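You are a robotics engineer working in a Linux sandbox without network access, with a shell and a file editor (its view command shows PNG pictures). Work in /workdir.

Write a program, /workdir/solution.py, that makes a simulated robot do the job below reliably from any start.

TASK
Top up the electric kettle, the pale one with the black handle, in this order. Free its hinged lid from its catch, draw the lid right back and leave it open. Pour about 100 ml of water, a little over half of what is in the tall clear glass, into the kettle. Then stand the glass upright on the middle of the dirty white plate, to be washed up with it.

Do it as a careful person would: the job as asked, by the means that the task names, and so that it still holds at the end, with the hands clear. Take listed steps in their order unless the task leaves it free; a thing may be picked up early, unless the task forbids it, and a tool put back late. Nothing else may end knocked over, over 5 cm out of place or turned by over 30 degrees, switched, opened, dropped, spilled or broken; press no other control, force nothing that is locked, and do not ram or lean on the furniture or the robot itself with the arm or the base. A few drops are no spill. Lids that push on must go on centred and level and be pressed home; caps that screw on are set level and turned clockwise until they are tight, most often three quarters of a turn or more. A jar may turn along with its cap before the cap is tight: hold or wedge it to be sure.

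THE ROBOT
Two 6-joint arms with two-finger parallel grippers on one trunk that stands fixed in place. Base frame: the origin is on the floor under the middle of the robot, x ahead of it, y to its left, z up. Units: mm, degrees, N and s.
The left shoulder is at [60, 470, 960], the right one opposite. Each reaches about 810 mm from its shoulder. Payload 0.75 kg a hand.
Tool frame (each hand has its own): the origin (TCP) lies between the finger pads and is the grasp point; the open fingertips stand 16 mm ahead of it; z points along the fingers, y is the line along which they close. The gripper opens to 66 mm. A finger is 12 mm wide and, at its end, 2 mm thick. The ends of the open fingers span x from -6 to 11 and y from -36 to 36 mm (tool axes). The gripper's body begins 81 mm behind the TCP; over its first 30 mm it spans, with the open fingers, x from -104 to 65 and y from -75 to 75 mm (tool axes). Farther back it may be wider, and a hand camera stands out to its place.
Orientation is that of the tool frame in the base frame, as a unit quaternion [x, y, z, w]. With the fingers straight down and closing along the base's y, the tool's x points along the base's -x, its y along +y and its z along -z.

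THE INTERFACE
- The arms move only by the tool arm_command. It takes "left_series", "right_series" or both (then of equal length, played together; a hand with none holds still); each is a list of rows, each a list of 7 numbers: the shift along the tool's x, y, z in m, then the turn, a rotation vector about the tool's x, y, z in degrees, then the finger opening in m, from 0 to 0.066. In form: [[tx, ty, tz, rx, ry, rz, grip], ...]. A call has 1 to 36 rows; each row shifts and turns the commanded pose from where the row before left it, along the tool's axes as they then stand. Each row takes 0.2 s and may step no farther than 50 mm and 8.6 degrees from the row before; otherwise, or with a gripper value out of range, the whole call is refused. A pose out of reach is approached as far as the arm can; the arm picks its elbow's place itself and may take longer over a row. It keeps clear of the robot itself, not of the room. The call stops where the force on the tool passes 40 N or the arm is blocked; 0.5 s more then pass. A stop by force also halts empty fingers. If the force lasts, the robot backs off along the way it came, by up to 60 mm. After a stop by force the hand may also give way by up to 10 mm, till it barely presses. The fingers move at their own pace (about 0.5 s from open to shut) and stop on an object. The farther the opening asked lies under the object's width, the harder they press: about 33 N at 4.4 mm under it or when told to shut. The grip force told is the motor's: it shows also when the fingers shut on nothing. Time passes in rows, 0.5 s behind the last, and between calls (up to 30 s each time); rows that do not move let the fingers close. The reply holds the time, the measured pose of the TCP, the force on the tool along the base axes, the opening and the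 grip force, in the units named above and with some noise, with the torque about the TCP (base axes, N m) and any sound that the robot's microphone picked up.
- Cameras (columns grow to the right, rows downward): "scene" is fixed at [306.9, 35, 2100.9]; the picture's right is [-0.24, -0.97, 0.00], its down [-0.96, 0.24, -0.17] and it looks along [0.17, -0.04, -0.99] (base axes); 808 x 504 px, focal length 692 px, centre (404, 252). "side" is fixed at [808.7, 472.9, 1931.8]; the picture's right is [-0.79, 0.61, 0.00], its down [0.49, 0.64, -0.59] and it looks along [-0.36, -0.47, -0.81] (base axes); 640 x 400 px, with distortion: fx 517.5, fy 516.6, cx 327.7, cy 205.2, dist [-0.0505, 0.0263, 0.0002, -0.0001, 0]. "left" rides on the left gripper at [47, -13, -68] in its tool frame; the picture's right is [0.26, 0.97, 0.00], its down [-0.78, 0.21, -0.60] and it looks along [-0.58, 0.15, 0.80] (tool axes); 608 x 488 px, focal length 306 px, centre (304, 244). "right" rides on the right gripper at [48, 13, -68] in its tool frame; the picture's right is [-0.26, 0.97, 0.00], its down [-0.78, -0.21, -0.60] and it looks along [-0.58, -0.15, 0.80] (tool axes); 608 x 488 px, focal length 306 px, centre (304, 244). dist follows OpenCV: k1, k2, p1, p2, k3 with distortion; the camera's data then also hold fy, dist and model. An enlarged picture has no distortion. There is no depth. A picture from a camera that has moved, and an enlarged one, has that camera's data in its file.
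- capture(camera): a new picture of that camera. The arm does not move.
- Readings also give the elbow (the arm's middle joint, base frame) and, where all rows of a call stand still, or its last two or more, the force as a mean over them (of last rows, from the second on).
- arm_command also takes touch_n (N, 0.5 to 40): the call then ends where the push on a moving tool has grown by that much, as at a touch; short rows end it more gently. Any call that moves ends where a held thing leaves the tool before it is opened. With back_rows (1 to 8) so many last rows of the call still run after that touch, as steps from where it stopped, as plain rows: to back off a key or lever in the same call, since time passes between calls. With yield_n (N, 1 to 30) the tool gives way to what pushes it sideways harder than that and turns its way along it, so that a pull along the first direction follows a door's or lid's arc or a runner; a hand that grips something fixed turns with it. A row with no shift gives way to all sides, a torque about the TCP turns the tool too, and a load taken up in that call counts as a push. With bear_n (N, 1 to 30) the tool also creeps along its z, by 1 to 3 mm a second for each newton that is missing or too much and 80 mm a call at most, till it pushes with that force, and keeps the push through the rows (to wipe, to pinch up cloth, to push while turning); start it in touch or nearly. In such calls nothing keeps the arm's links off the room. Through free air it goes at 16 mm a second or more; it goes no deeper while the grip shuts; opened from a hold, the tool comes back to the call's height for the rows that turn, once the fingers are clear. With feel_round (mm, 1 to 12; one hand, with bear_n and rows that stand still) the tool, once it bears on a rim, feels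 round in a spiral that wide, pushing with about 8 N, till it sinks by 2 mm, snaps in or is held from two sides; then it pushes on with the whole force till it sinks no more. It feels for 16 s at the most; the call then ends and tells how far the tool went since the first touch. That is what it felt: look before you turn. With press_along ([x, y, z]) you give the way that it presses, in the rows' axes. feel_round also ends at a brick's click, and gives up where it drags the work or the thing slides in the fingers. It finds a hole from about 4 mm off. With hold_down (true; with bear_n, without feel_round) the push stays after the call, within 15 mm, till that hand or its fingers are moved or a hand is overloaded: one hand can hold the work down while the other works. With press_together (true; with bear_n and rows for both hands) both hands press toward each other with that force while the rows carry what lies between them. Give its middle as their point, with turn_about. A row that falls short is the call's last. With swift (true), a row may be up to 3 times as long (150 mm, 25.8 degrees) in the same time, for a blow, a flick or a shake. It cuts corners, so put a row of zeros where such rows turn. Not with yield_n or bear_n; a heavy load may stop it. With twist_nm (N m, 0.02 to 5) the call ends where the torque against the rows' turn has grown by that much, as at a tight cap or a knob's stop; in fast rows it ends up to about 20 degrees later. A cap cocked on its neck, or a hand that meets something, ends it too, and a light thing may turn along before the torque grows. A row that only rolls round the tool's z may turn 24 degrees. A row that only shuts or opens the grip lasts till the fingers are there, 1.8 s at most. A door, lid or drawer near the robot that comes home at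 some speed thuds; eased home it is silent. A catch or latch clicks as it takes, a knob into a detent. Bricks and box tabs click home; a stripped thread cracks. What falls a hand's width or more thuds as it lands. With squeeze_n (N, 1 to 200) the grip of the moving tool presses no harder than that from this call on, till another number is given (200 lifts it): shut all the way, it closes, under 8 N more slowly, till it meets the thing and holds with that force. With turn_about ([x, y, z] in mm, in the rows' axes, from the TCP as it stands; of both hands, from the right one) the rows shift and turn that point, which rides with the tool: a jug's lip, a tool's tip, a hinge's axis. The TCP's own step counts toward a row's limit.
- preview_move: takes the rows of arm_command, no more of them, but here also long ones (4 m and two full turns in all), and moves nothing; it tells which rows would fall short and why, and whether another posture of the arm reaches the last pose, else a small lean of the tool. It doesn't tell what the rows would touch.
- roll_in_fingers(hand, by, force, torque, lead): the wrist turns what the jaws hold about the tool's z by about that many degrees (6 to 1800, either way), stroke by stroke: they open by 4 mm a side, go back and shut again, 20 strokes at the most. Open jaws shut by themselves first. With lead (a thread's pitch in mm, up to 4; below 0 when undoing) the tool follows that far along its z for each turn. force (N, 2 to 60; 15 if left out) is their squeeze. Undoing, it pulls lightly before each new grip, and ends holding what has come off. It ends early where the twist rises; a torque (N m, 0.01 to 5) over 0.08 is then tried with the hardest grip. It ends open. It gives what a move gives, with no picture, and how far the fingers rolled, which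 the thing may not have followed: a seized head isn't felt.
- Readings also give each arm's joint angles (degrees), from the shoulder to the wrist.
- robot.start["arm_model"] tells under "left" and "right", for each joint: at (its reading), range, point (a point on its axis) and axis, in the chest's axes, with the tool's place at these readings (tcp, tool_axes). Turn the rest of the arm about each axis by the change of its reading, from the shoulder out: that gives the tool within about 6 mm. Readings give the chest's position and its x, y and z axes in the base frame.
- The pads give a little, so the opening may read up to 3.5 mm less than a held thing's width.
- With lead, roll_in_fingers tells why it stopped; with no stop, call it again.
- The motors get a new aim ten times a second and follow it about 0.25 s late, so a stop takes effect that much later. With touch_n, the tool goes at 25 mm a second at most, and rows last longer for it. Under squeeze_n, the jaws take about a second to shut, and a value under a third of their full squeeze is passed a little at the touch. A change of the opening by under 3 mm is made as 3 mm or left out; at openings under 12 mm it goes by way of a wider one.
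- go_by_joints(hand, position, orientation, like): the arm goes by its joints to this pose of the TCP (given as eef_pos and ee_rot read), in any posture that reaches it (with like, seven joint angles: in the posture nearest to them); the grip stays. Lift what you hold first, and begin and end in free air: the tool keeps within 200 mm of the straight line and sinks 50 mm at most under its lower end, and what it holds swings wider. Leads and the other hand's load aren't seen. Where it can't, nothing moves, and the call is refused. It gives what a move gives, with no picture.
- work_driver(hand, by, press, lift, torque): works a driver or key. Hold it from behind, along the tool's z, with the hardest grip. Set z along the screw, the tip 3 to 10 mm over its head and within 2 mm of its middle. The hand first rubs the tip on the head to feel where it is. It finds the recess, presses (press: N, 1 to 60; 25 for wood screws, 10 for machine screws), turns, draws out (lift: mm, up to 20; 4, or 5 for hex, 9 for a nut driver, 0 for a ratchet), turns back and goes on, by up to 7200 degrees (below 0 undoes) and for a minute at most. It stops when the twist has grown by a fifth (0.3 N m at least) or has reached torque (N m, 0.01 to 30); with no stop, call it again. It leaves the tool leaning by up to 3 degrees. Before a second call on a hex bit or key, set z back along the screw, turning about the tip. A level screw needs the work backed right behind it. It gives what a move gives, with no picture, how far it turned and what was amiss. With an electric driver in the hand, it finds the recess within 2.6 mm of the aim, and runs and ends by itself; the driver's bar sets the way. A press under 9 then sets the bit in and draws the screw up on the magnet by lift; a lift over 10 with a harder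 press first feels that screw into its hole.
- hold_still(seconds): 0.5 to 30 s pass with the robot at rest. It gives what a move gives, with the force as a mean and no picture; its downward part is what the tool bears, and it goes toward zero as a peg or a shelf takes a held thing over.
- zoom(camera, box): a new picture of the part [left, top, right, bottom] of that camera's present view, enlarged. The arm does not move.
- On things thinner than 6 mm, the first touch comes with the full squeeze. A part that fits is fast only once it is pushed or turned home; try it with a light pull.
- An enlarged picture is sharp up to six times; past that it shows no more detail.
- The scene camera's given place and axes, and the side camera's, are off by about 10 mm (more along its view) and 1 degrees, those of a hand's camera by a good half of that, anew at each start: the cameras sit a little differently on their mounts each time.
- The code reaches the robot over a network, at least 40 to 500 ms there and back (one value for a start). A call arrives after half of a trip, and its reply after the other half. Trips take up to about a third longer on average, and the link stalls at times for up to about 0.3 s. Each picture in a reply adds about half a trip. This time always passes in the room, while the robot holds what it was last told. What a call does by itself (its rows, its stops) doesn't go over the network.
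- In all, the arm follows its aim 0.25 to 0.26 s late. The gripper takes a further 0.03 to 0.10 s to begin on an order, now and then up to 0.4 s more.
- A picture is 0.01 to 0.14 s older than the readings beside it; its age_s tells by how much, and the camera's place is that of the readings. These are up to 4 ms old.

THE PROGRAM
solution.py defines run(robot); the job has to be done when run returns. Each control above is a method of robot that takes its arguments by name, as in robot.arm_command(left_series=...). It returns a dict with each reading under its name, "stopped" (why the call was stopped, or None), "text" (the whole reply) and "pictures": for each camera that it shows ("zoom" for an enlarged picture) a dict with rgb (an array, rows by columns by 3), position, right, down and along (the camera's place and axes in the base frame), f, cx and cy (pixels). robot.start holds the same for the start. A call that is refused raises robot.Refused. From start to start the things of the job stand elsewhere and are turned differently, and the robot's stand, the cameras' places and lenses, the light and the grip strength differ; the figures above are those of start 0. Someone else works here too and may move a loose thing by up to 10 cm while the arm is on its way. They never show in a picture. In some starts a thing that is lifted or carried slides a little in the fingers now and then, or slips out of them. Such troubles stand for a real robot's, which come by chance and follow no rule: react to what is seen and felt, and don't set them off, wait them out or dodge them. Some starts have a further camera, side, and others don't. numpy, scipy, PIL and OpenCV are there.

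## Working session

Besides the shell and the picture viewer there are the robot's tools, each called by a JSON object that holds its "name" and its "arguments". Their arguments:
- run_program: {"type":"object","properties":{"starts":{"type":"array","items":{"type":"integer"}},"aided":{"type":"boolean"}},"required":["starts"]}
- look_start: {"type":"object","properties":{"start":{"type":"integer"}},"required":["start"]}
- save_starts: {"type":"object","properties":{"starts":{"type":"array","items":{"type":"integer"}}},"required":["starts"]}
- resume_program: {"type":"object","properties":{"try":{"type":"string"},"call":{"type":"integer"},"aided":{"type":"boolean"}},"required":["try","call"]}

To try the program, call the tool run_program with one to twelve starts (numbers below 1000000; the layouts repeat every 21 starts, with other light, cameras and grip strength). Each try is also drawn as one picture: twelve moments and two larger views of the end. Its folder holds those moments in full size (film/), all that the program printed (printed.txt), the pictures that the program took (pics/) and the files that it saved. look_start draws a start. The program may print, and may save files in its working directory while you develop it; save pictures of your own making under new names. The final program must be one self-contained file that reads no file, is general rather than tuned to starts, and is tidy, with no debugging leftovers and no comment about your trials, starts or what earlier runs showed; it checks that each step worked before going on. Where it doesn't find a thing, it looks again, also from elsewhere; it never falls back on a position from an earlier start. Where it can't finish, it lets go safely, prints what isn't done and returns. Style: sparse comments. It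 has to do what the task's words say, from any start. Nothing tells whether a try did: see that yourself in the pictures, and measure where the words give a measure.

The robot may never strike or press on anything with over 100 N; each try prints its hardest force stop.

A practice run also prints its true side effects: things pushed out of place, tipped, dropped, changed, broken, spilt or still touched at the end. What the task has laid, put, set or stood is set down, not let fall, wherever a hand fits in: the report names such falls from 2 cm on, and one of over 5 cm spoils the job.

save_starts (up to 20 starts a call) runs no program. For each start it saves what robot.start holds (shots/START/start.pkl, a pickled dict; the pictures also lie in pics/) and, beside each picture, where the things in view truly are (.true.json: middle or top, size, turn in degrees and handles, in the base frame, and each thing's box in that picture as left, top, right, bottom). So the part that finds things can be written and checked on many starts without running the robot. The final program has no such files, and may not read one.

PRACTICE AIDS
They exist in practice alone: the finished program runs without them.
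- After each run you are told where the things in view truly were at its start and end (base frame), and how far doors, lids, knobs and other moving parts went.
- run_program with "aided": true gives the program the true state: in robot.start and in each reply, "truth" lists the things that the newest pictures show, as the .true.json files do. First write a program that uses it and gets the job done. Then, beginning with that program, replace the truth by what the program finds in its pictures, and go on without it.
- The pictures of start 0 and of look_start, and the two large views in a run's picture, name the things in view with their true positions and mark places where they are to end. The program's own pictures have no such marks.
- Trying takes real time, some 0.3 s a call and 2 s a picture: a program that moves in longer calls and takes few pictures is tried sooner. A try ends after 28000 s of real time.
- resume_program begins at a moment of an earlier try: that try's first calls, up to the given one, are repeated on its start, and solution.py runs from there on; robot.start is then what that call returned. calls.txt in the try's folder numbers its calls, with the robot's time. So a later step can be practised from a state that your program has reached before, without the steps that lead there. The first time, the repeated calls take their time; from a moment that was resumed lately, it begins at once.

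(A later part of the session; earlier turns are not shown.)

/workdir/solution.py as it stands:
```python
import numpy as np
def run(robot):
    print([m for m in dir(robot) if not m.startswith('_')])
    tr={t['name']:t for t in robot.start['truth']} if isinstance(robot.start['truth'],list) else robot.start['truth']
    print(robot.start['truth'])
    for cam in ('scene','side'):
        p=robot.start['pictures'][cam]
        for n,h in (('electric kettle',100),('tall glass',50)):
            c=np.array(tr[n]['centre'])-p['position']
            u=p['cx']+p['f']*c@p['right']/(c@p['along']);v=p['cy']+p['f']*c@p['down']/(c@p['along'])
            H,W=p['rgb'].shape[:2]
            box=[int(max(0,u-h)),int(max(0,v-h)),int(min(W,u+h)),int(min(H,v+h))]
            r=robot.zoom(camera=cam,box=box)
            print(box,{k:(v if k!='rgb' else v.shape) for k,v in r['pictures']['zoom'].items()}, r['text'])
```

{"name": "run_program", "arguments": {"starts": [0], "aided": true}}

```text
start 0: the program ran to its end; ended at 2 s after 4 calls; force stops 0; side effects: none; picture: runs/004_start0/film.png
truly, at the start (base frame, mm): kettle lid middle [582.0, 210.0, 1109.0], turned to -0.0 degrees (shut 0.0, open 82.0); tall glass middle [626.0, -21.0, 985.0], turned -46.0 degrees; electric kettle middle [588.0, 182.0, 1008.0], turned -76.0 degrees; plate top [558.0, -247.0, 916.0], turned -84.0 degrees; dinner plate middle [558.0, -247.0, 922.0], turned -84.0 degrees
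truly, at the end (base frame, mm): kettle lid middle [582.0, 210.0, 1109.0], turned to -0.0 degrees (shut 0.0, open 82.0); tall glass middle [626.0, -21.0, 985.0], turned -46.0 degrees; electric kettle middle [588.0, 182.0, 1008.0], turned -76.0 degrees; plate top [558.0, -247.0, 916.0], turned -84.0 degrees; dinner plate middle [558.0, -247.0, 922.0], turned -84.0 degrees
truly, parts that move: kettle lid turns from 0 (shut) to 82 (open) degrees: -0 at the start, -0 to -0 on the way, -0 at the end
['Refused', 'start']
[{'name': 'kettle lid', 'centre': [582.0, 210.0, 1109.0], 'handles': [[578.0, 226.0, 1132.0]], 'moves': 'turns', 'axis': [0.97, 0.24, 0.0], 'pivot': [595.0, 153.0, 1109.0], 'now': -0.0, 'shut_open': [0.0, 82.0]}, {'name': 'tall glass', 'centre': [626.0, -21.0, 985.0], 'size': [64.0, 62.0, 150.0], 'yaw': -46.0, 'tilt': 0, 'foot_top_z': [910.0, 1060.0]}, {'name': 'electric kettle', 'centre': [588.0, 182.0, 1008.0], 'size': [219.0, 156.0, 196.0], 'yaw': -76.0, 'tilt': 0, 'foot_top_z': [910.0, 1106.0], 'handles': [[610.0, 92.0, 1023.0]]}, {'name': 'plate', 'top': [558.0, -247.0, 916.0], 'size': [125.0, 125.0], 'yaw': -84.0}, {'name': 'dinner plate', 'centre': [558.0, -247.0, 922.0], 'size': [270.0, 266.0, 25.0], 'yaw': -84.0, 'tilt': 0, 'foot_top_z': [910.0, 935.0]}]
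[173, 122, 373, 322] {'position': array([ 306.9,   35. , 2100.9]), 'right': array([-0.244 , -0.9698,  0.    ]), 'down': array([-0.9556,  0.2404, -0.1703]), 'along': array([ 0.1651, -0.0415, -0.9854]), 'f': 1744.8, 'cx': 734.1, 'cy': 327.6, 'age_s': 0.033, 'rgb': (504, 808, 3)} 2.52 times; it has an f, cx and cy of its own
[339, 125, 439, 225] {'position': array([ 306.9,   35. , 2100.9]), 'right': array([-0.244 , -0.9698,  0.    ]), 'down': array([-0.9556,  0.2404, -0.1703]), 'along': array([ 0.1651, -0.0415, -0.9854]), 'f': 3489.5, 'cx': 479.6, 'cy': 640.1, 'age_s': 0.028, 'rgb': (504, 808, 3)} 5.04 times; it has an f, cx and cy of its own
[226, 242, 426, 400] {'position': array([ 808.7,  472.9, 1931.8]), 'right': array([-0.7931,  0.609 ,  0.    ]), 'down': array([ 0.4903,  0.6386, -0.5931]), 'along': array([-0.3612, -0.4704, -0.8051]), 'f': 1284.1, 'cx': 324.1, 'cy': -91.5, 'age_s': 0.041, 'rgb': (397, 640, 3)} 2.48 times; it has an f, cx and cy of its own
[201, 231, 301, 331] {'position': array([ 808.7,  472.9, 1931.8]), 'right': array([-0.7931,  0.609 ,  0.    ]), 'down': array([ 0.4903,  0.6386, -0.5931]), 'along': array([-0.3612, -0.4704, -0.8051]), 'f': 2035.4, 'cx': 623.0, 'cy': -101.8, 'age_s': 0.046, 'rgb': (397, 640, 3)} 3.93 times; it has an f, cx and cy of its own
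```

```bash
cd /workdir; ls -R runs/004_start0; cat runs/004_start0/calls.txt; python3 -c "
from PIL import Image
import glob
fs=sorted(glob.glob('runs/004_start0/pics/*zoom*.png'))
W=Image.new('RGB',(1616,1008))
for i,f in enumerate(fs): W.paste(Image.open(f),((i%2)*808,(i//2)*504))
W.save('pics/z.png')
"
```

```text
runs/004_start0:
calls.txt
film
film.png
pics
printed.txt
solution.py

runs/004_start0/film:
00_0s.png
01_0s.png
02_0s.png
03_0s.png
04_0s.png
05_0s.png
06_2s.png
07_2s.png
08_2s.png
09_2s.png
10_2s.png
11_2s.png

runs/004_start0/pics:
000_left.json
000_left.png
000_right.json
000_right.png
000_scene.json
000_scene.png
000_side.json
000_side.png
001_zoom.json
001_zoom.png
002_zoom.json
002_zoom.png
003_zoom.json
003_zoom.png
004_zoom.json
004_zoom.png
1 0.2 s zoom
2 0.6 s zoom
3 1.1 s zoom
4 1.5 s zoom
```

View /workdir/pics/z.png

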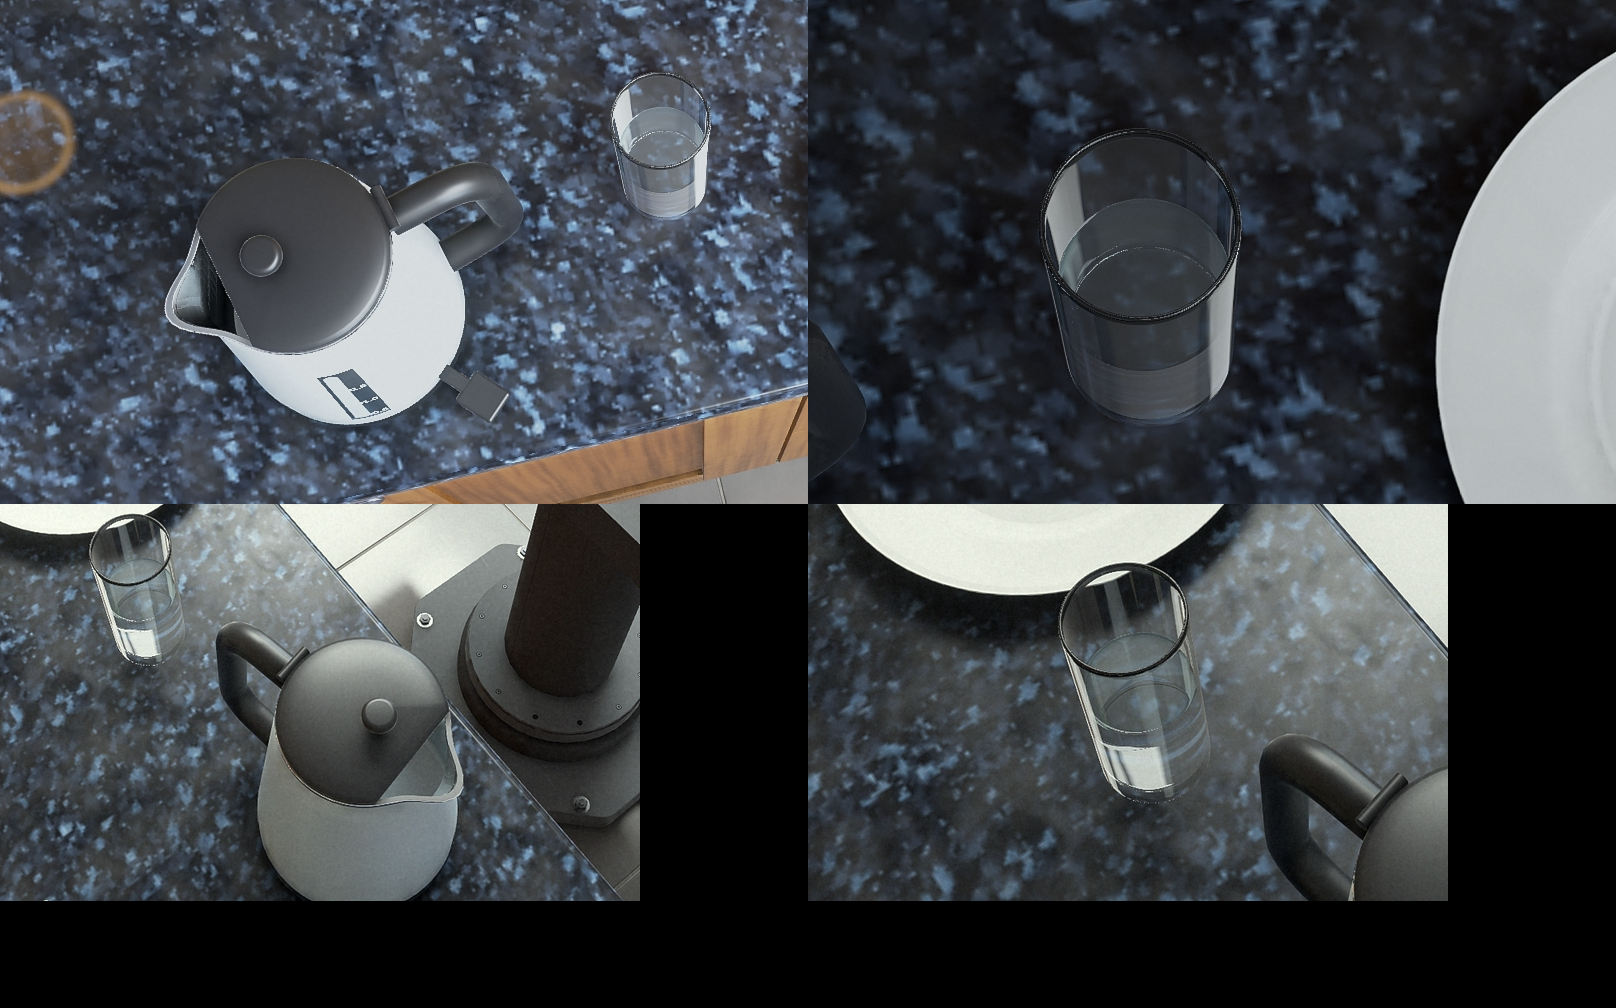

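```bash
mkdir -p /workdir/dev; cd /workdir/dev; cat > kin.py <<'E'
import numpy as np
from scipy.spatial.transform import Rotation as Rot
SHOULDER={'left':np.array([60.,470.,960.]),'right':np.array([60.,-470.,960.])}
MIRROR={'left':np.array([-1,1,1,-1,1,-1.]),'right':np.ones(6)}
UPPER,FORE,HAND,KINK=305.9,300.0,200.0,np.radians(11.3)
LO=np.array([-175,-104,2,-175,-105,-175.]);HI=np.array([175,70,178,175,126,175.])
def rot(axis,deg):
    axis=np.asarray(axis,float)
    return Rot.from_rotvec(axis/np.linalg.norm(axis)*np.radians(deg)).as_matrix()
def rz(a):
    c,s=np.cos(a),np.sin(a);return np.array([[c,-s,0],[s,c,0],[0,0,1.]])
def ry(a):
    c,s=np.cos(a),np.sin(a);return np.array([[c,0,s],[0,1.,0],[-s,0,c]])
def fk(hand,q):
    a=np.radians(q);R1=rz(a[0])
    e=SHOULDER[hand]+R1@ry(a[1]+KINK)[:,2]*UPPER
    R3=R1@ry(a[1]+a[2]);w=e+R3[:,2]*FORE
    R=R3@rz(a[3])@ry(a[4])@rz(a[5])
    return w+R[:,2]*HAND,R,e,w
def ik(hand,p,R):
    w=p-R[:,2]*HAND-SHOULDER[hand];d=np.linalg.norm(w)
    if d>UPPER+FORE-1: return []
    q1=np.arctan2(w[1],w[0])
    bend=np.arccos((d*d-UPPER**2-FORE**2)/(2*UPPER*FORE))
    up=np.arctan2(np.hypot(w[0],w[1]),w[2])-np.arctan2(FORE*np.sin(bend),UPPER+FORE*np.cos(bend))
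    M=(rz(q1)@ry(up+bend)).T@R
    out=[]
    for s in (1,-1):
        q5=s*np.arccos(np.clip(M[2,2],-1,1))
        q4=np.arctan2(s*M[1,2],s*M[0,2]);q6=np.arctan2(s*M[2,1],-s*M[2,0])
        q=np.degrees([q1,up-KINK,bend+KINK,q4,q5,q6])
        if (q>=LO).all() and (q<=HI).all(): out.append(q)
    return out
def aim(yaw,pitch,roll=0):
    return rz(np.radians(yaw))@ry(np.radians(90+pitch))@rz(np.radians(roll))
class Arm:
    def __init__(s,robot,hand):
        s.robot,s.hand=robot,hand;s.read(robot.start);s.cp,s.cR=s.p.copy(),s.R.copy();s.grip=66.
    def read(s,r):
        h=s.hand;s.last=r
        s.p=np.array(r[h+'_eef_pos'],float);s.R=Rot.from_quat(r[h+'_ee_rot']).as_matrix()
        s.q=np.delete(np.array(r[h+'_joint angles']),2)*MIRROR[h]
        s.force=np.array(r[h+'_force']);s.opening=r[h+'_opening']
    def play(s,poses,**kw):
        for i in range(0,len(poses),36):
            rows=[]
            for p,R in poses[i:i+36]:
                rows.append([*(s.cR.T@(p-s.cp)/1000),*Rot.from_matrix(s.cR.T@R).as_rotvec(degrees=True),s.grip/1000])
                s.cp,s.cR=p,R
            r=s.robot.arm_command(**{s.hand+'_series':[[float(v) for v in x] for x in rows]},**kw)
            s.read(r)
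            if r['stopped']:
                print('STOP',r['stopped']);s.cp,s.cR=s.p.copy(),s.R.copy();break
        return r
    def line(s,p,R=None,mm=30,deg=7,**kw):
        R=s.cR if R is None else R;p=np.asarray(p,float)
        rv=Rot.from_matrix(s.cR.T@R).as_rotvec()
        n=int(max(1,np.ceil(np.linalg.norm(p-s.cp)/mm),np.ceil(np.degrees(np.linalg.norm(rv))/deg)))
        return s.play([(s.cp+(p-s.cp)*k/n,s.cR@Rot.from_rotvec(rv*k/n).as_matrix()) for k in range(1,n+1)],**kw)
    def rep(s,t=''):
        print(t,s.hand,'cmd',s.cp.round(1),'err',(s.p-s.cp).round(1),Rot.from_matrix(s.R@s.cR.T).as_rotvec(degrees=True).round(1),'q',s.q.round(1),'F',s.force,'open',s.opening,'t',s.last['time'],list(s.last.get('pictures',{})))
E
cat > e1.py <<'E'
import time,pickle
def run(robot):
    L=Arm(robot,'left');Rr=Arm(robot,'right')
    print(fk('left',L.q)[0],L.p,fk('right',Rr.q)[0],Rr.p)
    t=time.time()
    r=Rr.line([330,-330,1150],aim(40,45));print(r['text'],r.keys());Rr.rep();print(time.time()-t)
    print(fk('right',Rr.q)[0],Rr.p)
    for i in range(3): Rr.line(Rr.cp);Rr.rep('still')
    Rr.line([400,-200,1080],aim(40,30));Rr.rep();robot.capture(camera='right')
    g=np.array([626,-21,985.]);a=np.array([np.cos(.7),np.sin(.7),0])
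    Rr.line(g-a*150+[0,0,60],aim(40,25));Rr.rep();robot.capture(camera='right')
    Rr.line(g-a*100+[0,0,15],aim(40,25));Rr.rep();robot.capture(camera='right')
    b=np.array([-a[1],a[0],0])
    for d in (1,1,1,1,2,2,-1,-1,-1,-1,-2,-2):
        Rr.line(Rr.cp+b*d);Rr.rep(f'step {d} lat {(Rr.p-g)@b:.1f}')
    Rr.line(g-a*60+[0,0,15]);Rr.rep();robot.capture(camera='right')
    robot.capture(camera='scene');robot.capture(camera='side')
    k=np.array([578,226,1120.]);a=np.array([np.cos(-.44),np.sin(-.44),0])
    L.line(k-a*200+[0,0,60],aim(-25,45));L.rep();robot.capture(camera='left')
    L.line(k-a*130+[0,0,30],aim(-25,36));L.rep();robot.capture(camera='left')
    r=robot.zoom(camera='left',box=[152,122,456,366])
    L.line(k-a*60+[0,0,30],aim(-25,36));L.rep();robot.capture(camera='left')
    print(time.time()-t)
E
cat kin.py e1.py > ../solution.py
```

```text
(no output)
```

{"name": "run_program", "arguments": {"starts": [0], "aided": true}}

```text
start 0: the program ran to its end; ended at 36 s after 33 calls; force stops 0; side effects: none; picture: runs/005_start0/film.png
truly, at the start (base frame, mm): kettle lid middle [582.0, 210.0, 1109.0], turned to -0.0 degrees (shut 0.0, open 82.0); tall glass middle [626.0, -21.0, 985.0], turned -46.0 degrees; electric kettle middle [588.0, 182.0, 1008.0], turned -76.0 degrees; plate top [558.0, -247.0, 916.0], turned -84.0 degrees; dinner plate middle [558.0, -247.0, 922.0], turned -84.0 degrees
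truly, at the end (base frame, mm): kettle lid middle [582.0, 210.0, 1109.0], turned to -0.0 degrees (shut 0.0, open 82.0); tall glass middle [626.0, -21.0, 985.0], turned -46.0 degrees; electric kettle middle [588.0, 182.0, 1008.0], turned -76.0 degrees; plate top [558.0, -247.0, 916.0], turned -84.0 degrees; dinner plate middle [558.0, -247.0, 922.0], turned -84.0 degrees; kettle switch middle [500.0, 136.0, 932.0], turned to -0.0 degrees (shut 0.0, open 14.0); teaspoon middle [880.0, 130.0, 917.0], turned 5.0 degrees; cutlery drawer middle [689.0, -369.0, 774.0], slid to 0.0 (shut 0.0, open 420.0); mug middle [970.0, 40.0, 957.0], turned -115.0 degrees
truly, parts that move: kettle lid turns from 0 (shut) to 82 (open) degrees: -0 at the start, -0 to -0 on the way, -0 at the end; kettle switch turns from 0 (shut) to 14 (open) degrees: -0 at the start, -0 to -0 on the way, -0 at the end; cutlery drawer slides from 0 (shut) to 420 (open) mm: 0 at the start, 0 to 0 on the way, 0 at the end
6  76.6   2.5 -78. ] F [-5.8 -5.7  4.6] open 66.1 t 14.2 []
step 1 lat 0.1 right cmd [ 548.2  -83.9 1000. ] err [ 1.  -1.7 -1.9] [-0.6  0.4  0.1] q [ 37.4  22.8  92.5  79.4   2.3 -80.7] F [-2.5 -4.6  3.7] open 66.1 t 15.2 []
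step 1 lat 1.1 right cmd [ 547.6  -83.1 1000. ] err [ 1.  -1.7 -1.8] [-0.6  0.4  0.1] q [ 37.6  22.9  92.5  80.3   2.2 -81.7] F [-1.8 -4.3  2.1] open 66.1 t 16.3 []
step 1 lat 1.9 right cmd [ 546.9  -82.4 1000. ] err [ 1.5 -1.5 -1.7] [-0.6  0.4  0.1] q [ 37.7  22.9  92.5  81.4   2.1 -82.6] F [-1.8 -3.7  3.2] open 66.1 t 17.3 []
step 2 lat 3.6 right cmd [ 545.7  -80.8 1000. ] err [ 1.9 -1.5 -1.4] [-0.5  0.2  0.1] q [ 37.9  22.9  92.5  83.4   1.8 -84.6] F [ 0.1 -1.9  2. ] open 66.1 t 18.3 []
step 2 lat 5.8 right cmd [ 544.4  -79.3 1000. ] err [ 1.9 -1.3 -1.3] [-0.5  0.2  0.1] q [ 38.2  22.9  92.4  84.5   1.6 -85.6] F [ 0.5 -2.2  1.4] open 66.1 t 19.4 []
step -1 lat 5.8 right cmd [ 545.   -80.1 1000. ] err [ 1.2 -0.5 -1.6] [-0.5  0.2  0.1] q [ 38.2  22.9  92.5  85.    1.6 -86.1] F [-0.3 -0.6  0.2] open 66.1 t 20.4 []
step -1 lat 6.0 right cmd [ 545.7  -80.8 1000. ] err [ 0.3  0.2 -1.9] [-0.5  0.2  0.1] q [ 38.2  22.9  92.5  85.    1.6 -86.1] F [ 0.4 -1.   1.4] open 66.1 t 21.4 []
step -1 lat 5.8 right cmd [ 546.3  -81.6 1000. ] err [-0.3  0.8 -2.2] [-0.6  0.3  0.2] q [ 38.2  22.9  92.5  85.4   1.6 -86.6] F [-0.3  1.6  0.3] open 66.1 t 22.4 []
step -1 lat 4.3 right cmd [ 546.9  -82.4 1000. ] err [-0.   0.4 -2.7] [-0.7  0.1  0.1] q [ 38.   22.9  92.6  86.3   1.6 -87.6] F [-2.6 -0.6  1.9] open 66.1 t 23.4 []
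step -2 lat 2.2 right cmd [ 548.2  -83.9 1000. ] err [-0.1  0.1 -3. ] [-0.7  0.2  0.1] q [ 37.8  23.   92.6  87.3   1.9 -88.7] F [-4.4 -2.1  2.8] open 66.1 t 24.4 []
step -2 lat 0.7 right cmd [ 549.5  -85.4 1000. ] err [-0.3  0.6 -2.9] [-0.7  0.1 -0. ] q [ 37.6  23.   92.6  88.    2.  -89.5] F [-2.  -0.2  1.7] open 66.1 t 25.5 []
 right cmd [ 580.1  -59.7 1000. ] err [-1.5 -2.3 -5.7] [ 0.3  1.  -0.2] q [ 37.4  29.8  81.6  30.3   4.9 -30.5] F [-15.1  -5.7   2.7] open 66.1 t 26.9 []
 left cmd [ 397.   311.2 1180. ] err [ 0.9 -0.6 -1.4] [0.1 0.6 0.4] q [-25.5 -22.5 100.7   0.6  57.5  -1. ] F [ 7.6 -2.1  9. ] open 66.1 t 30.9 []
 left cmd [ 460.4  281.4 1150. ] err [-3.7 -0.6  5.8] [-0.1 -0.5 -0. ] q [-25.8 -15.5 104.1   1.1  37.1  -1.2] F [-0.5 -1.   6.6] open 66.1 t 32.8 []
 left cmd [ 523.7  251.6 1150. ] err [-3.7  0.4 -1.8] [0.3 0.1 0.1] q [-25.6  -2.3  91.5   1.   37.   -1. ] F [-13.9   6.2  -9.3] open 66.1 t 35.0 []
57.72411894798279
```

```bash
cd /workdir; head -40 runs/005_start0/printed.txt; ls runs/005_start0/pics; cat > dev/mont.py <<'E'
import sys,glob
from PIL import Image, ImageDraw
def mont(fs,out,cols=3,w=608):
    ims=[Image.open(f).convert('RGB') for f in fs]
    ims=[i.resize((w,int(i.height*w/i.width))) for i in ims]
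    h=max(i.height for i in ims)
    W=Image.new('RGB',(cols*w,h*((len(ims)+cols-1)//cols)))
    for k,i in enumerate(ims):
        ImageDraw.Draw(i).text((3,3),fs[k][-34:],fill=(255,255,0))
        W.paste(i,((k%cols)*w,(k//cols)*h))
    W.save(out)
if __name__=='__main__':
    mont(sys.argv[3:],'/workdir/pics/z.png',int(sys.argv[1]),int(sys.argv[2]))
E
python3 dev/mont.py 3 608 $(ls runs/005_start0/pics/*.png | grep -v 000_)
```

```text
[ 300.52791152  469.9104456  1158.11954631] [ 300.1  469.9 1158.5] [ 301.05667566 -469.90952273 1158.19338889] [ 300.5 -470.  1158.1]
time: 2.5
left_eef_pos: [300.1, 470.0, 1158.6]
left_ee_rot: [-0.002, 1.0, 0.001, -0.003]
left_force: [-0.8, -1.0, -2.0]
left_wrist_torque: [0.1, -0.22, 0.07]
left_opening: 66.1
left_grip_force: 0.0
left_joint angles: [0.0, -19.3, 0.0, 90.8, -0.1, 108.9, 0.1]
left_elbow: [16.9, 470.0, 1263.0]
right_eef_pos: [331.8, -331.8, 1147.2]
right_ee_rot: [-0.314, 0.873, 0.125, 0.352]
right_force: [9.0, 0.9, 9.5]
right_wrist_torque: [-0.23, 0.27, 0.05]
right_opening: 66.1
right_grip_force: 0.0
right_joint angles: [17.2, -35.0, 0.0, 115.1, 17.6, 59.5, -25.8]
right_elbow: [-58.0, -505.9, 1239.8]
right joints allow a turn about the tool's z of: [200.0, -140.0]
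chest position: [0.0, -0.1, 960.0]
chest axes: [[1.0, 0.0, 0.0], [0.0, 1.0, 0.0], [0.0, 0.0, 1.0]] dict_keys(['stopped', 'text', 'time', 'left_eef_pos', 'left_ee_rot', 'left_force', 'left_wrist_torque', 'left_opening', 'left_grip_force', 'left_joint angles', 'left_elbow', 'right_eef_pos', 'right_ee_rot', 'right_force', 'right_wrist_torque', 'right_opening', 'right_grip_force', 'right_joint angles', 'right_elbow', "right joints allow a turn about the tool's z of", 'chest position', 'chest axes', 'truth', 'pictures'])
 right cmd [ 330. -330. 1150.] err [ 1.8 -1.8 -2.8] [-0.9  0.8 -0.5] q [ 17.2 -35.  115.1  17.6  59.5 -25.8] F [9.  0.9 9.5] open 66.1 t 2.5 []
3.616300106048584
[ 331.95298952 -331.27097974 1147.31859802] [ 331.8 -331.8 1147.2]
still right cmd [ 330. -330. 1150.] err [ 1.5 -1.  -3. ] [-0.8  0.8 -0.5] q [ 17.3 -35.  115.2  17.7  59.4 -25.8] F [9.  1.6 8.6] open 66.1 t 3.6 []
still right cmd [ 330. -330. 1150.] err [ 1.4 -1.  -3.2] [-0.8  0.8 -0.5] q [ 17.3 -35.  115.2  17.7  59.3 -25.8] F [8.6 1.7 7.8] open 66.1 t 4.6 []
still right cmd [ 330. -330. 1150.] err [ 1.3 -1.  -3.4] [-0.8  0.8 -0.5] q [ 17.3 -35.  115.3  17.7  59.3 -25.8] F [7.7 1.2 7.3] open 66.1 t 5.6 []
 right cmd [ 400. -200. 1080.] err [-0.4 -0.6  2. ] [-0.6 -0.  -0.2] q [ 37.6 -16.4 122.2   6.9  14.6  -8.2] F [-0.1 -2.2  5.2] open 66.1 t 7.8 []
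 right cmd [ 511.3 -117.6 1045. ] err [-3.3  0.1 -5.6] [-1.1  0.5  0.2] q [ 37.4  10.7 102.1  34.4   4.1 -36.1] F [-12.7  -5.8   1.4] open 66.1 t 10.3 []
 right cmd [ 549.5  -85.4 1000. ] err [-0.8 -0.8 -3. ] [-1.   0.4  0.4] q [ 37.4  22.8  92.6  75.3   2.6 -77.1] F [-7.5 -5.6  4.4] open 66.1 t 12.8 []
step 1 lat -0.2 right cmd [ 548.9  -84.7 1000. ] err [ 0.1 -1.4 -2.6] [-0.7  0.6  0.2] q [ 37.4  22.8  92.6  76.6   2.5 -78. ] F [-5.8 -5.7  4.6] open 66.1 t 14.2 []
step 1 lat 0.1 right cmd [ 548.2  -83.9 1000. ] err [ 1.  -1.7 -1.9] [-0.6  0.4  0.1] q [ 37.4  22.8  92.5  79.4   2.3 -80.7] F [-2.5 -4.6  3.7] open 66.1 t 15.2 []
step 1 lat 1.1 right cmd [ 547.6  -83.1 1000. ] err [ 1.  -1.7 -1.8] [-0.6  0.4  0.1] q [ 37.6  22.9  92.5  80.3   2.2 -81.7] F [-1.8 -4.3  2.1] open 66.1 t 16.3 []
step 1 lat 1.9 right cmd [ 546.9  -82.4 1000. ] err [ 1.5 -1.5 -1.7] [-0.6  0.4  0.1] q [ 37.7  22.9  92.5  81.4   2.1 -82.6] F [-1.8 -3.7  3.2] open 66.1 t 17.3 []
step 2 lat 3.6 right cmd [ 545.7  -80.8 1000. ] err [ 1.9 -1.5 -1.4] [-0.5  0.2  0.1] q [ 37.9  22.9  92.5  83.4   1.8 -84.6] F [ 0.1 -1.9  2. ] open 66.1 t 18.3 []
step 2 lat 5.8 right cmd [ 544.4  -79.3 1000. ] err [ 1.9 -1.3 -1.3] [-0.5  0.2  0.1] q [ 38.2  22.9  92.4  84.5   1.6 -85.6] F [ 0.5 -2.2  1.4] open 66.1 t 19.4 []
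step -1 lat 5.8 right cmd [ 545.   -80.1 1000. ] err [ 1.2 -0.5 -1.6] [-0.5  0.2  0.1] q [ 38.2  22.9  92.5  85.    1.6 -86.1] F [-0.3 -0.6  0.2] open 66.1 t 20.4 []
step -1 lat 6.0 right cmd [ 545.7  -80.8 1000. ] err [ 0.3  0.2 -1.9] [-0.5  0.2  0.1] q [ 38.2  22.9  92.5  85.    1.6 -86.1] F [ 0.4 -1.   1.4] open 66.1 t 21.4 []
step -1 lat 5.8 right cmd [ 546.3  -81.6 1000. ] err [-0.3  0.8 -2.2] [-0.6  0.3  0.2] q [ 38.2  22.9  92.5  85.4   1.6 -86.6] F [-0.3  1.6  0.3] open 66.1 t 22.4 []
step -1 lat 4.3 right cmd [ 546.9  -82.4 1000. ] err [-0.   0.4 -2.7] [-0.7  0.1  0.1] q [ 38.   22.9  92.6  86.3   1.6 -87.6] F [-2.6 -0.6  1.9] open 66.1 t 23.4 []
000_left.json
000_left.png
000_right.json
000_right.png
000_scene.json
000_scene.png
000_side.json
000_side.png
007_right.json
007_right.png
009_right.json
009_right.png
012_right.json
012_right.png
029_right.json
029_right.png
030_scene.json
030_scene.png
031_side.json
031_side.png
033_left.json
033_left.png
035_left.json
035_left.png
037_zoom.json
037_zoom.png
039_left.json
039_left.png
```

View /workdir/pics/z.png

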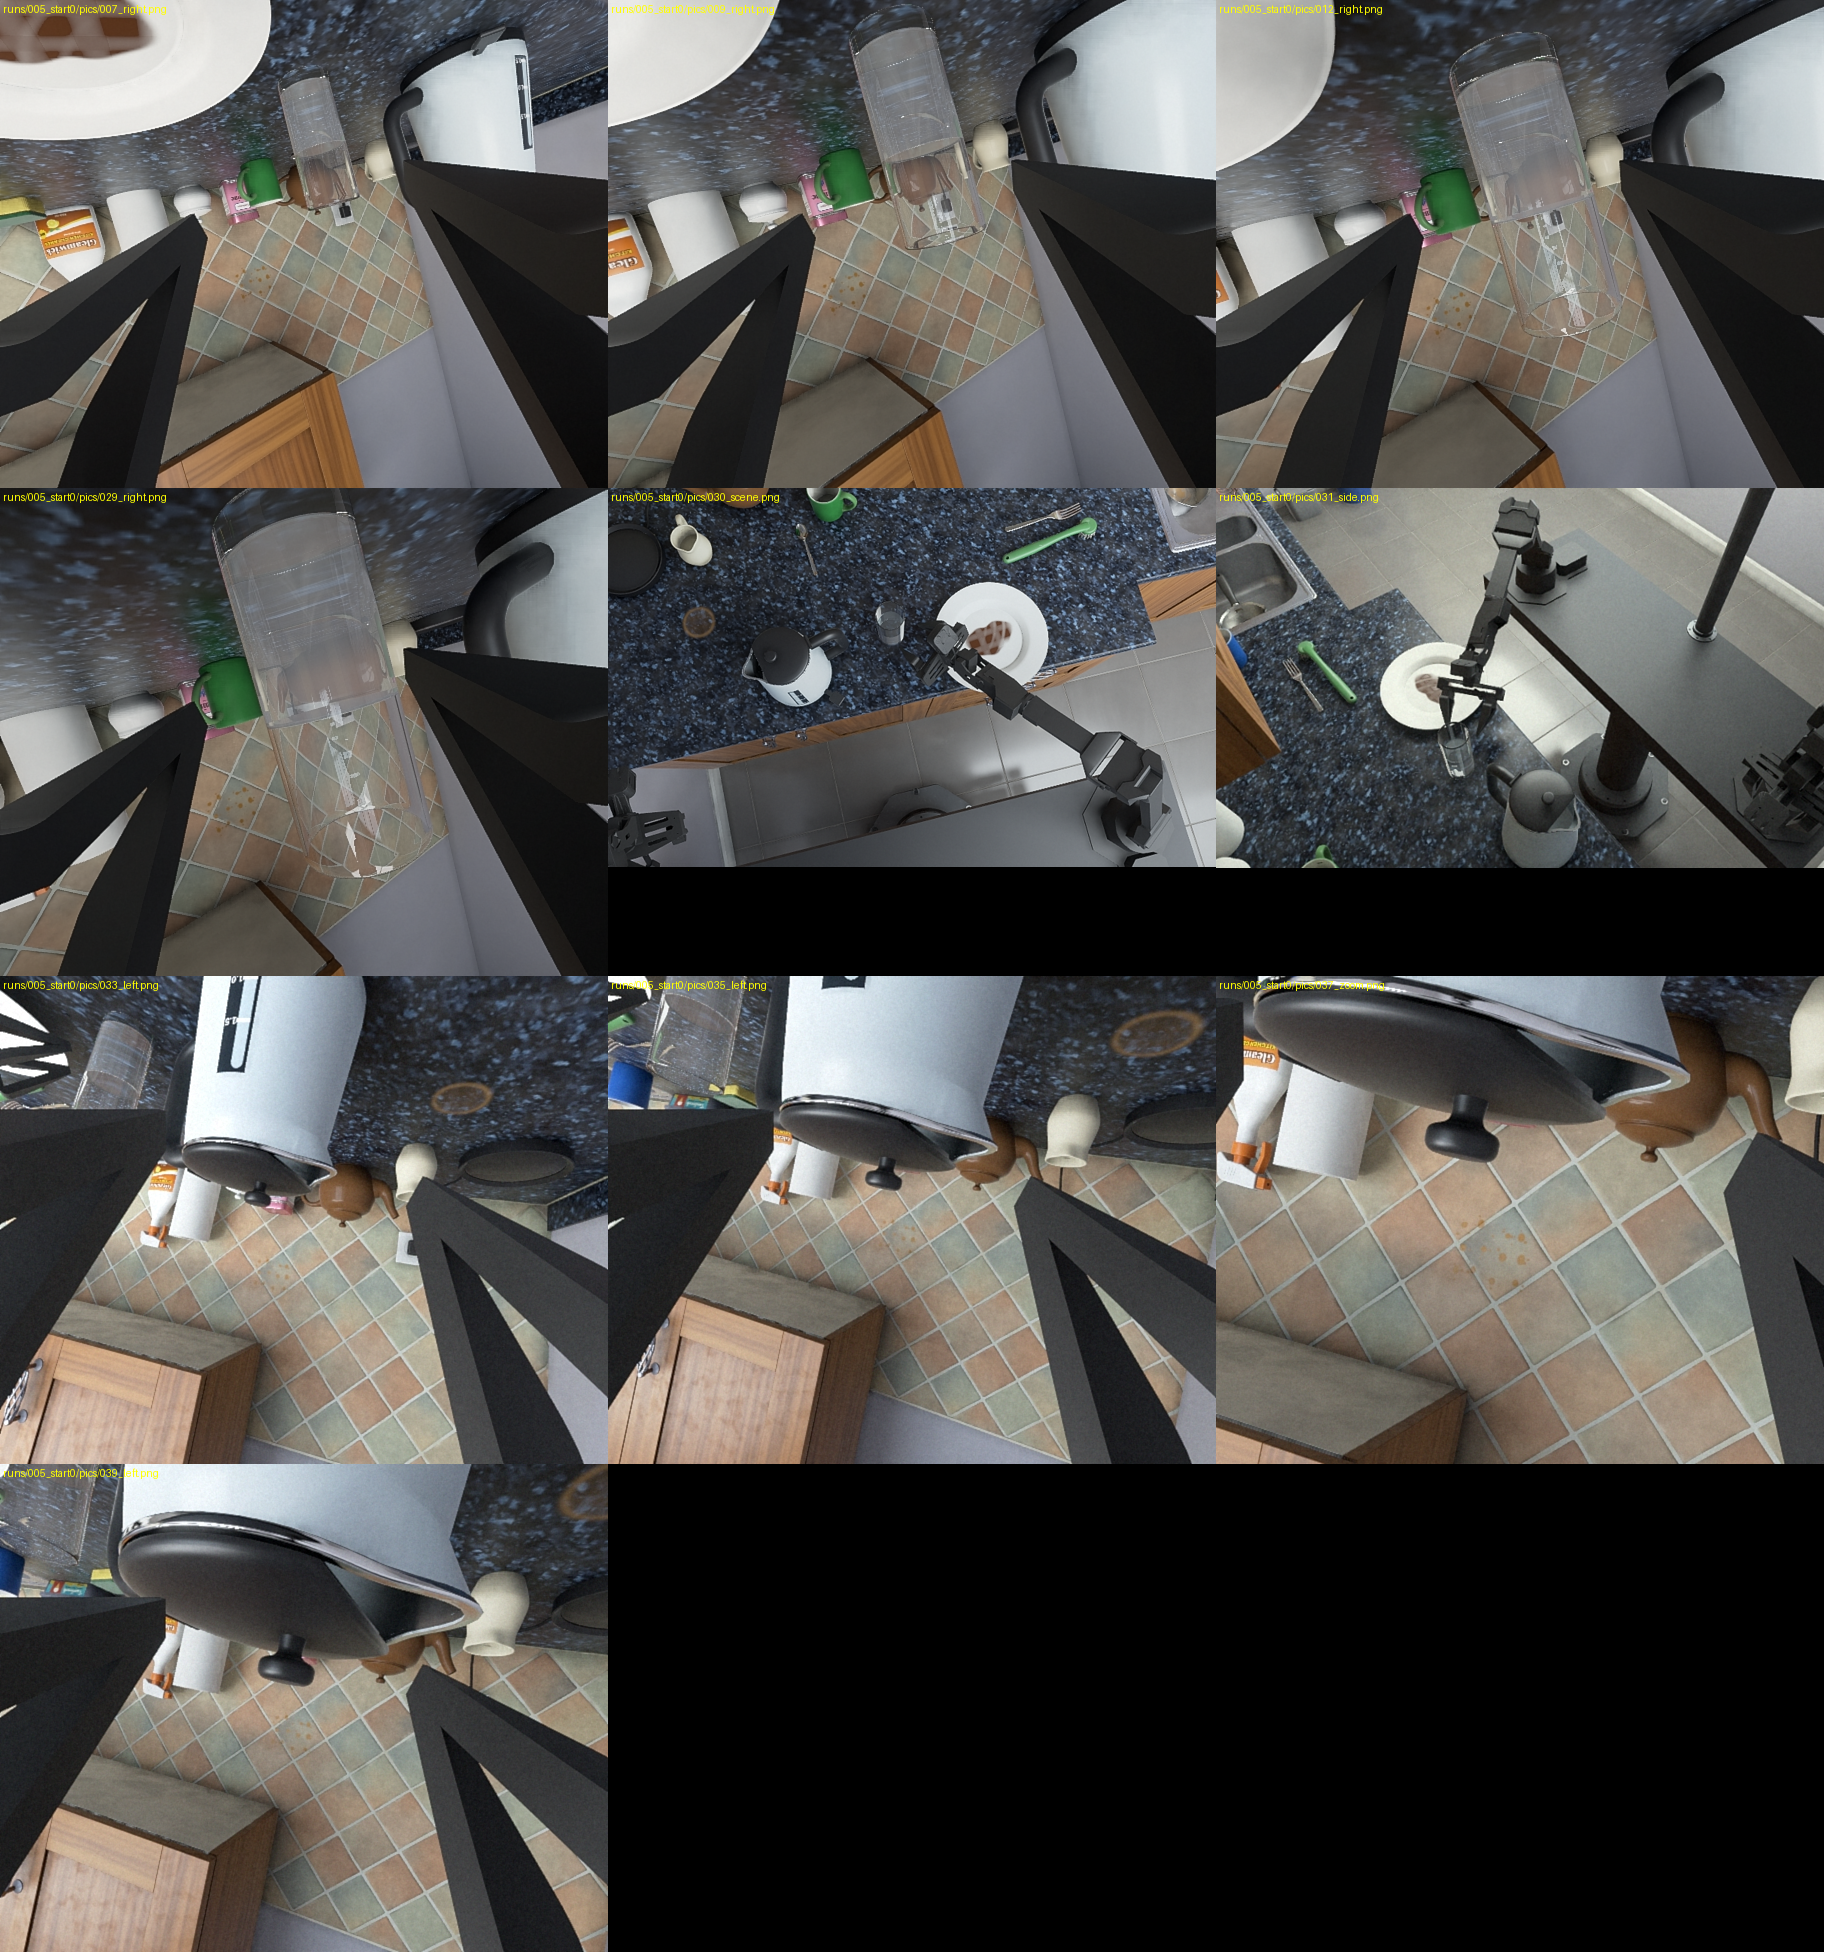

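```bash
cd /workdir/dev; cat > viz.py <<'E'
import json,numpy as np,cv2
def load(f):
    c=json.load(open(f[:-4]+'.json'))
    for k in ('position','right','down','along'): c[k]=np.array(c[k],float)
    c['rgb']=cv2.imread(f)[:,:,::-1].copy();return c
def proj(c,P):
    d=np.asarray(P,float)-c['position'];z=d@c['along']
    return np.stack([c['cx']+c['f']*(d@c['right'])/z,c['cy']+c['f']*(d@c['down'])/z],-1)
def circ(x,y,z,r,n=60):
    t=np.linspace(0,2*np.pi,n);return np.stack([x+r*np.cos(t),y+r*np.sin(t),z+0*t],-1)
def draw(im,uv,col=(0,255,0),s=1):
    for u,v in np.asarray(uv).reshape(-1,2):
        if abs(u)<1e4 and abs(v)<1e4: cv2.circle(im,(int(u*s),int(v*s)),1,col,-1)
def grid(ims,cols,out='/workdir/pics/z.png'):
    h=max(i.shape[0] for i in ims);w=max(i.shape[1] for i in ims)
    W=np.zeros((h*((len(ims)+cols-1)//cols),w*cols,3),np.uint8)
    for k,i in enumerate(ims):
        if i.ndim==2: i=np.dstack([i]*3)
        W[k//cols*h:k//cols*h+i.shape[0],k%cols*w:k%cols*w+i.shape[1]]=np.clip(i,0,255)
    cv2.imwrite(out,W[:,:,::-1])
E
python3 -c "
from viz import *
ims=[]
for n in ['007_right','009_right','012_right','029_right','033_left','039_left']:
    c=load(f'../runs/005_start0/pics/{n}.png');im=c['rgb'].copy()
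    for P in [circ(626,-21,910,31),circ(626,-21,1060,31),circ(578,226,1132,11),circ(581,212,1106,58),circ(581,212,910,78),circ(558,-247,935,135)]:
        draw(im,proj(c,P))
    ims.append(im[::-1,::-1]);print({k:v for k,v in c.items() if k!='rgb'})
grid(ims,3)
"
```

```text
{'position': array([ 329.1, -243.5, 1074.6]), 'right': array([-0.523 ,  0.8254,  0.2127]), 'down': array([ 0.0307, -0.2311,  0.9724]), 'along': array([0.8517, 0.5151, 0.0955]), 'f': 306.5, 'cx': 304.0, 'cy': 244.0, 'age_s': 0.022}
{'position': array([ 438.2, -160.7, 1026.5]), 'right': array([-0.5381,  0.8122,  0.2251]), 'down': array([-0.0193, -0.2788,  0.9602]), 'along': array([0.8427, 0.5124, 0.1657]), 'f': 306.5, 'cx': 304.0, 'cy': 244.0, 'age_s': 0.029}
{'position': array([ 479.1, -129.3,  984. ]), 'right': array([-0.5391,  0.8113,  0.2259]), 'down': array([-0.0206, -0.2809,  0.9595]), 'along': array([0.842 , 0.5126, 0.1681]), 'f': 306.5, 'cx': 304.0, 'cy': 244.0, 'age_s': 0.04}
{'position': array([ 509.4, -105.1,  980.9]), 'right': array([-0.538 ,  0.8118,  0.227 ]), 'down': array([-0.0233, -0.2836,  0.9587]), 'along': array([0.8426, 0.5105, 0.1715]), 'f': 306.5, 'cx': 304.0, 'cy': 244.0, 'age_s': 0.037}
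{'position': array([ 318.5,  332.7, 1194.2]), 'right': array([ 0.2385,  0.9542, -0.1809]), 'down': array([0.2075, 0.1319, 0.9693]), 'along': array([ 0.9487, -0.2687, -0.1665]), 'f': 306.5, 'cx': 304.0, 'cy': 244.0, 'age_s': 0.042}
{'position': array([ 440. ,  275.4, 1150.4]), 'right': array([ 0.2709,  0.9408, -0.2038]), 'down': array([0.0635, 0.1938, 0.9789]), 'along': array([ 0.9605, -0.2782, -0.0073]), 'f': 306.5, 'cx': 304.0, 'cy': 244.0, 'age_s': 0.028}
```

View /workdir/pics/z.png

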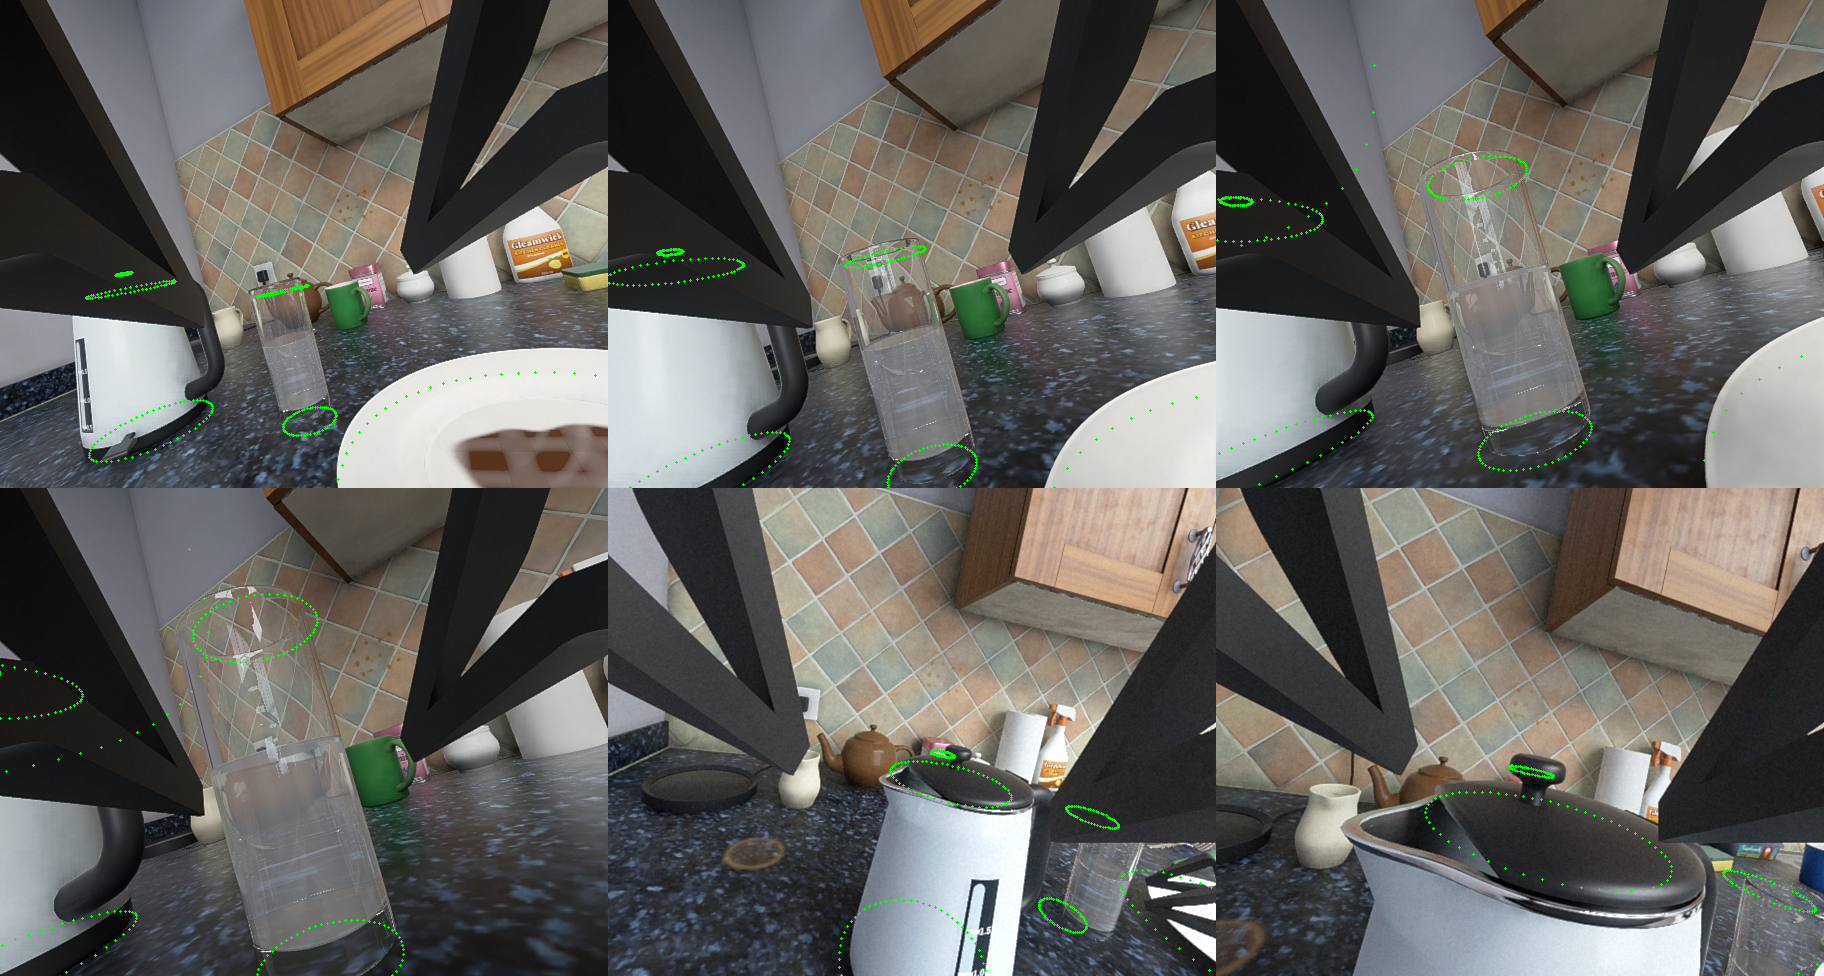

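```bash
cd /workdir/dev; cat >> kin.py <<'E'
def truth(r): return {t['name']:t for t in r['truth']}
def zoom_at(robot,cam,P,half):
    p=robot.start['pictures'][cam];c=np.array(P)-p['position']
    u=p['cx']+p['f']*c@p['right']/(c@p['along']);v=p['cy']+p['f']*c@p['down']/(c@p['along'])
    H,W=p['rgb'].shape[:2];h=half*p['f']/(c@p['along']);w=h*W/H
    u=np.clip(u,w,W-w);v=np.clip(v,h,H-h)
    return robot.zoom(camera=cam,box=[int(u-w),int(v-h),int(u+w),int(v+h)])
E
cat > e2.py <<'E'
def run(robot):
    L=Arm(robot,'left');T=truth(robot.start);lid=T['kettle lid']
    k=np.array(lid['handles'][0]);piv=np.array(lid['pivot']);ax=np.array(lid['axis'])
    def look(t):
        r=zoom_at(robot,'side',k,110);l=truth(r).get('kettle lid',{});print(t,l.get('now'),l.get('handles'),truth(r).get('electric kettle'))
    R=aim(-25,30);z=R[:,2]
    g=k-z*8+[0,0,1]
    L.line(g-z*100+[0,0,30],R);L.line(g-z*50);L.rep();robot.capture(camera='left')
    L.line(g,mm=10);L.rep();robot.capture(camera='left');look('at')
    L.grip=0;L.line(L.cp,squeeze_n=25);L.line(L.cp);L.rep();robot.capture(camera='left');look('shut')
    p0,R0=L.cp.copy(),L.cR.copy()
    for a in (3,6,9,12,15,20,25,30):
        M=rot(ax,a);r=L.line(piv+M@(p0-piv),M@R0,deg=2);L.rep(str(a));print([x for x in r['text'].split('\n') if not x.startswith(('left','right','chest','time'))])
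        if a in (6,12,20,30): look(a)
    robot.capture(camera='left')
    L.grip=66;L.line(L.cp);L.line(L.cp);look('open');robot.hold_still(seconds=3);look('later');robot.capture(camera='left')
E
cat kin.py e2.py > ../solution.py
```

```text
(no output)
```

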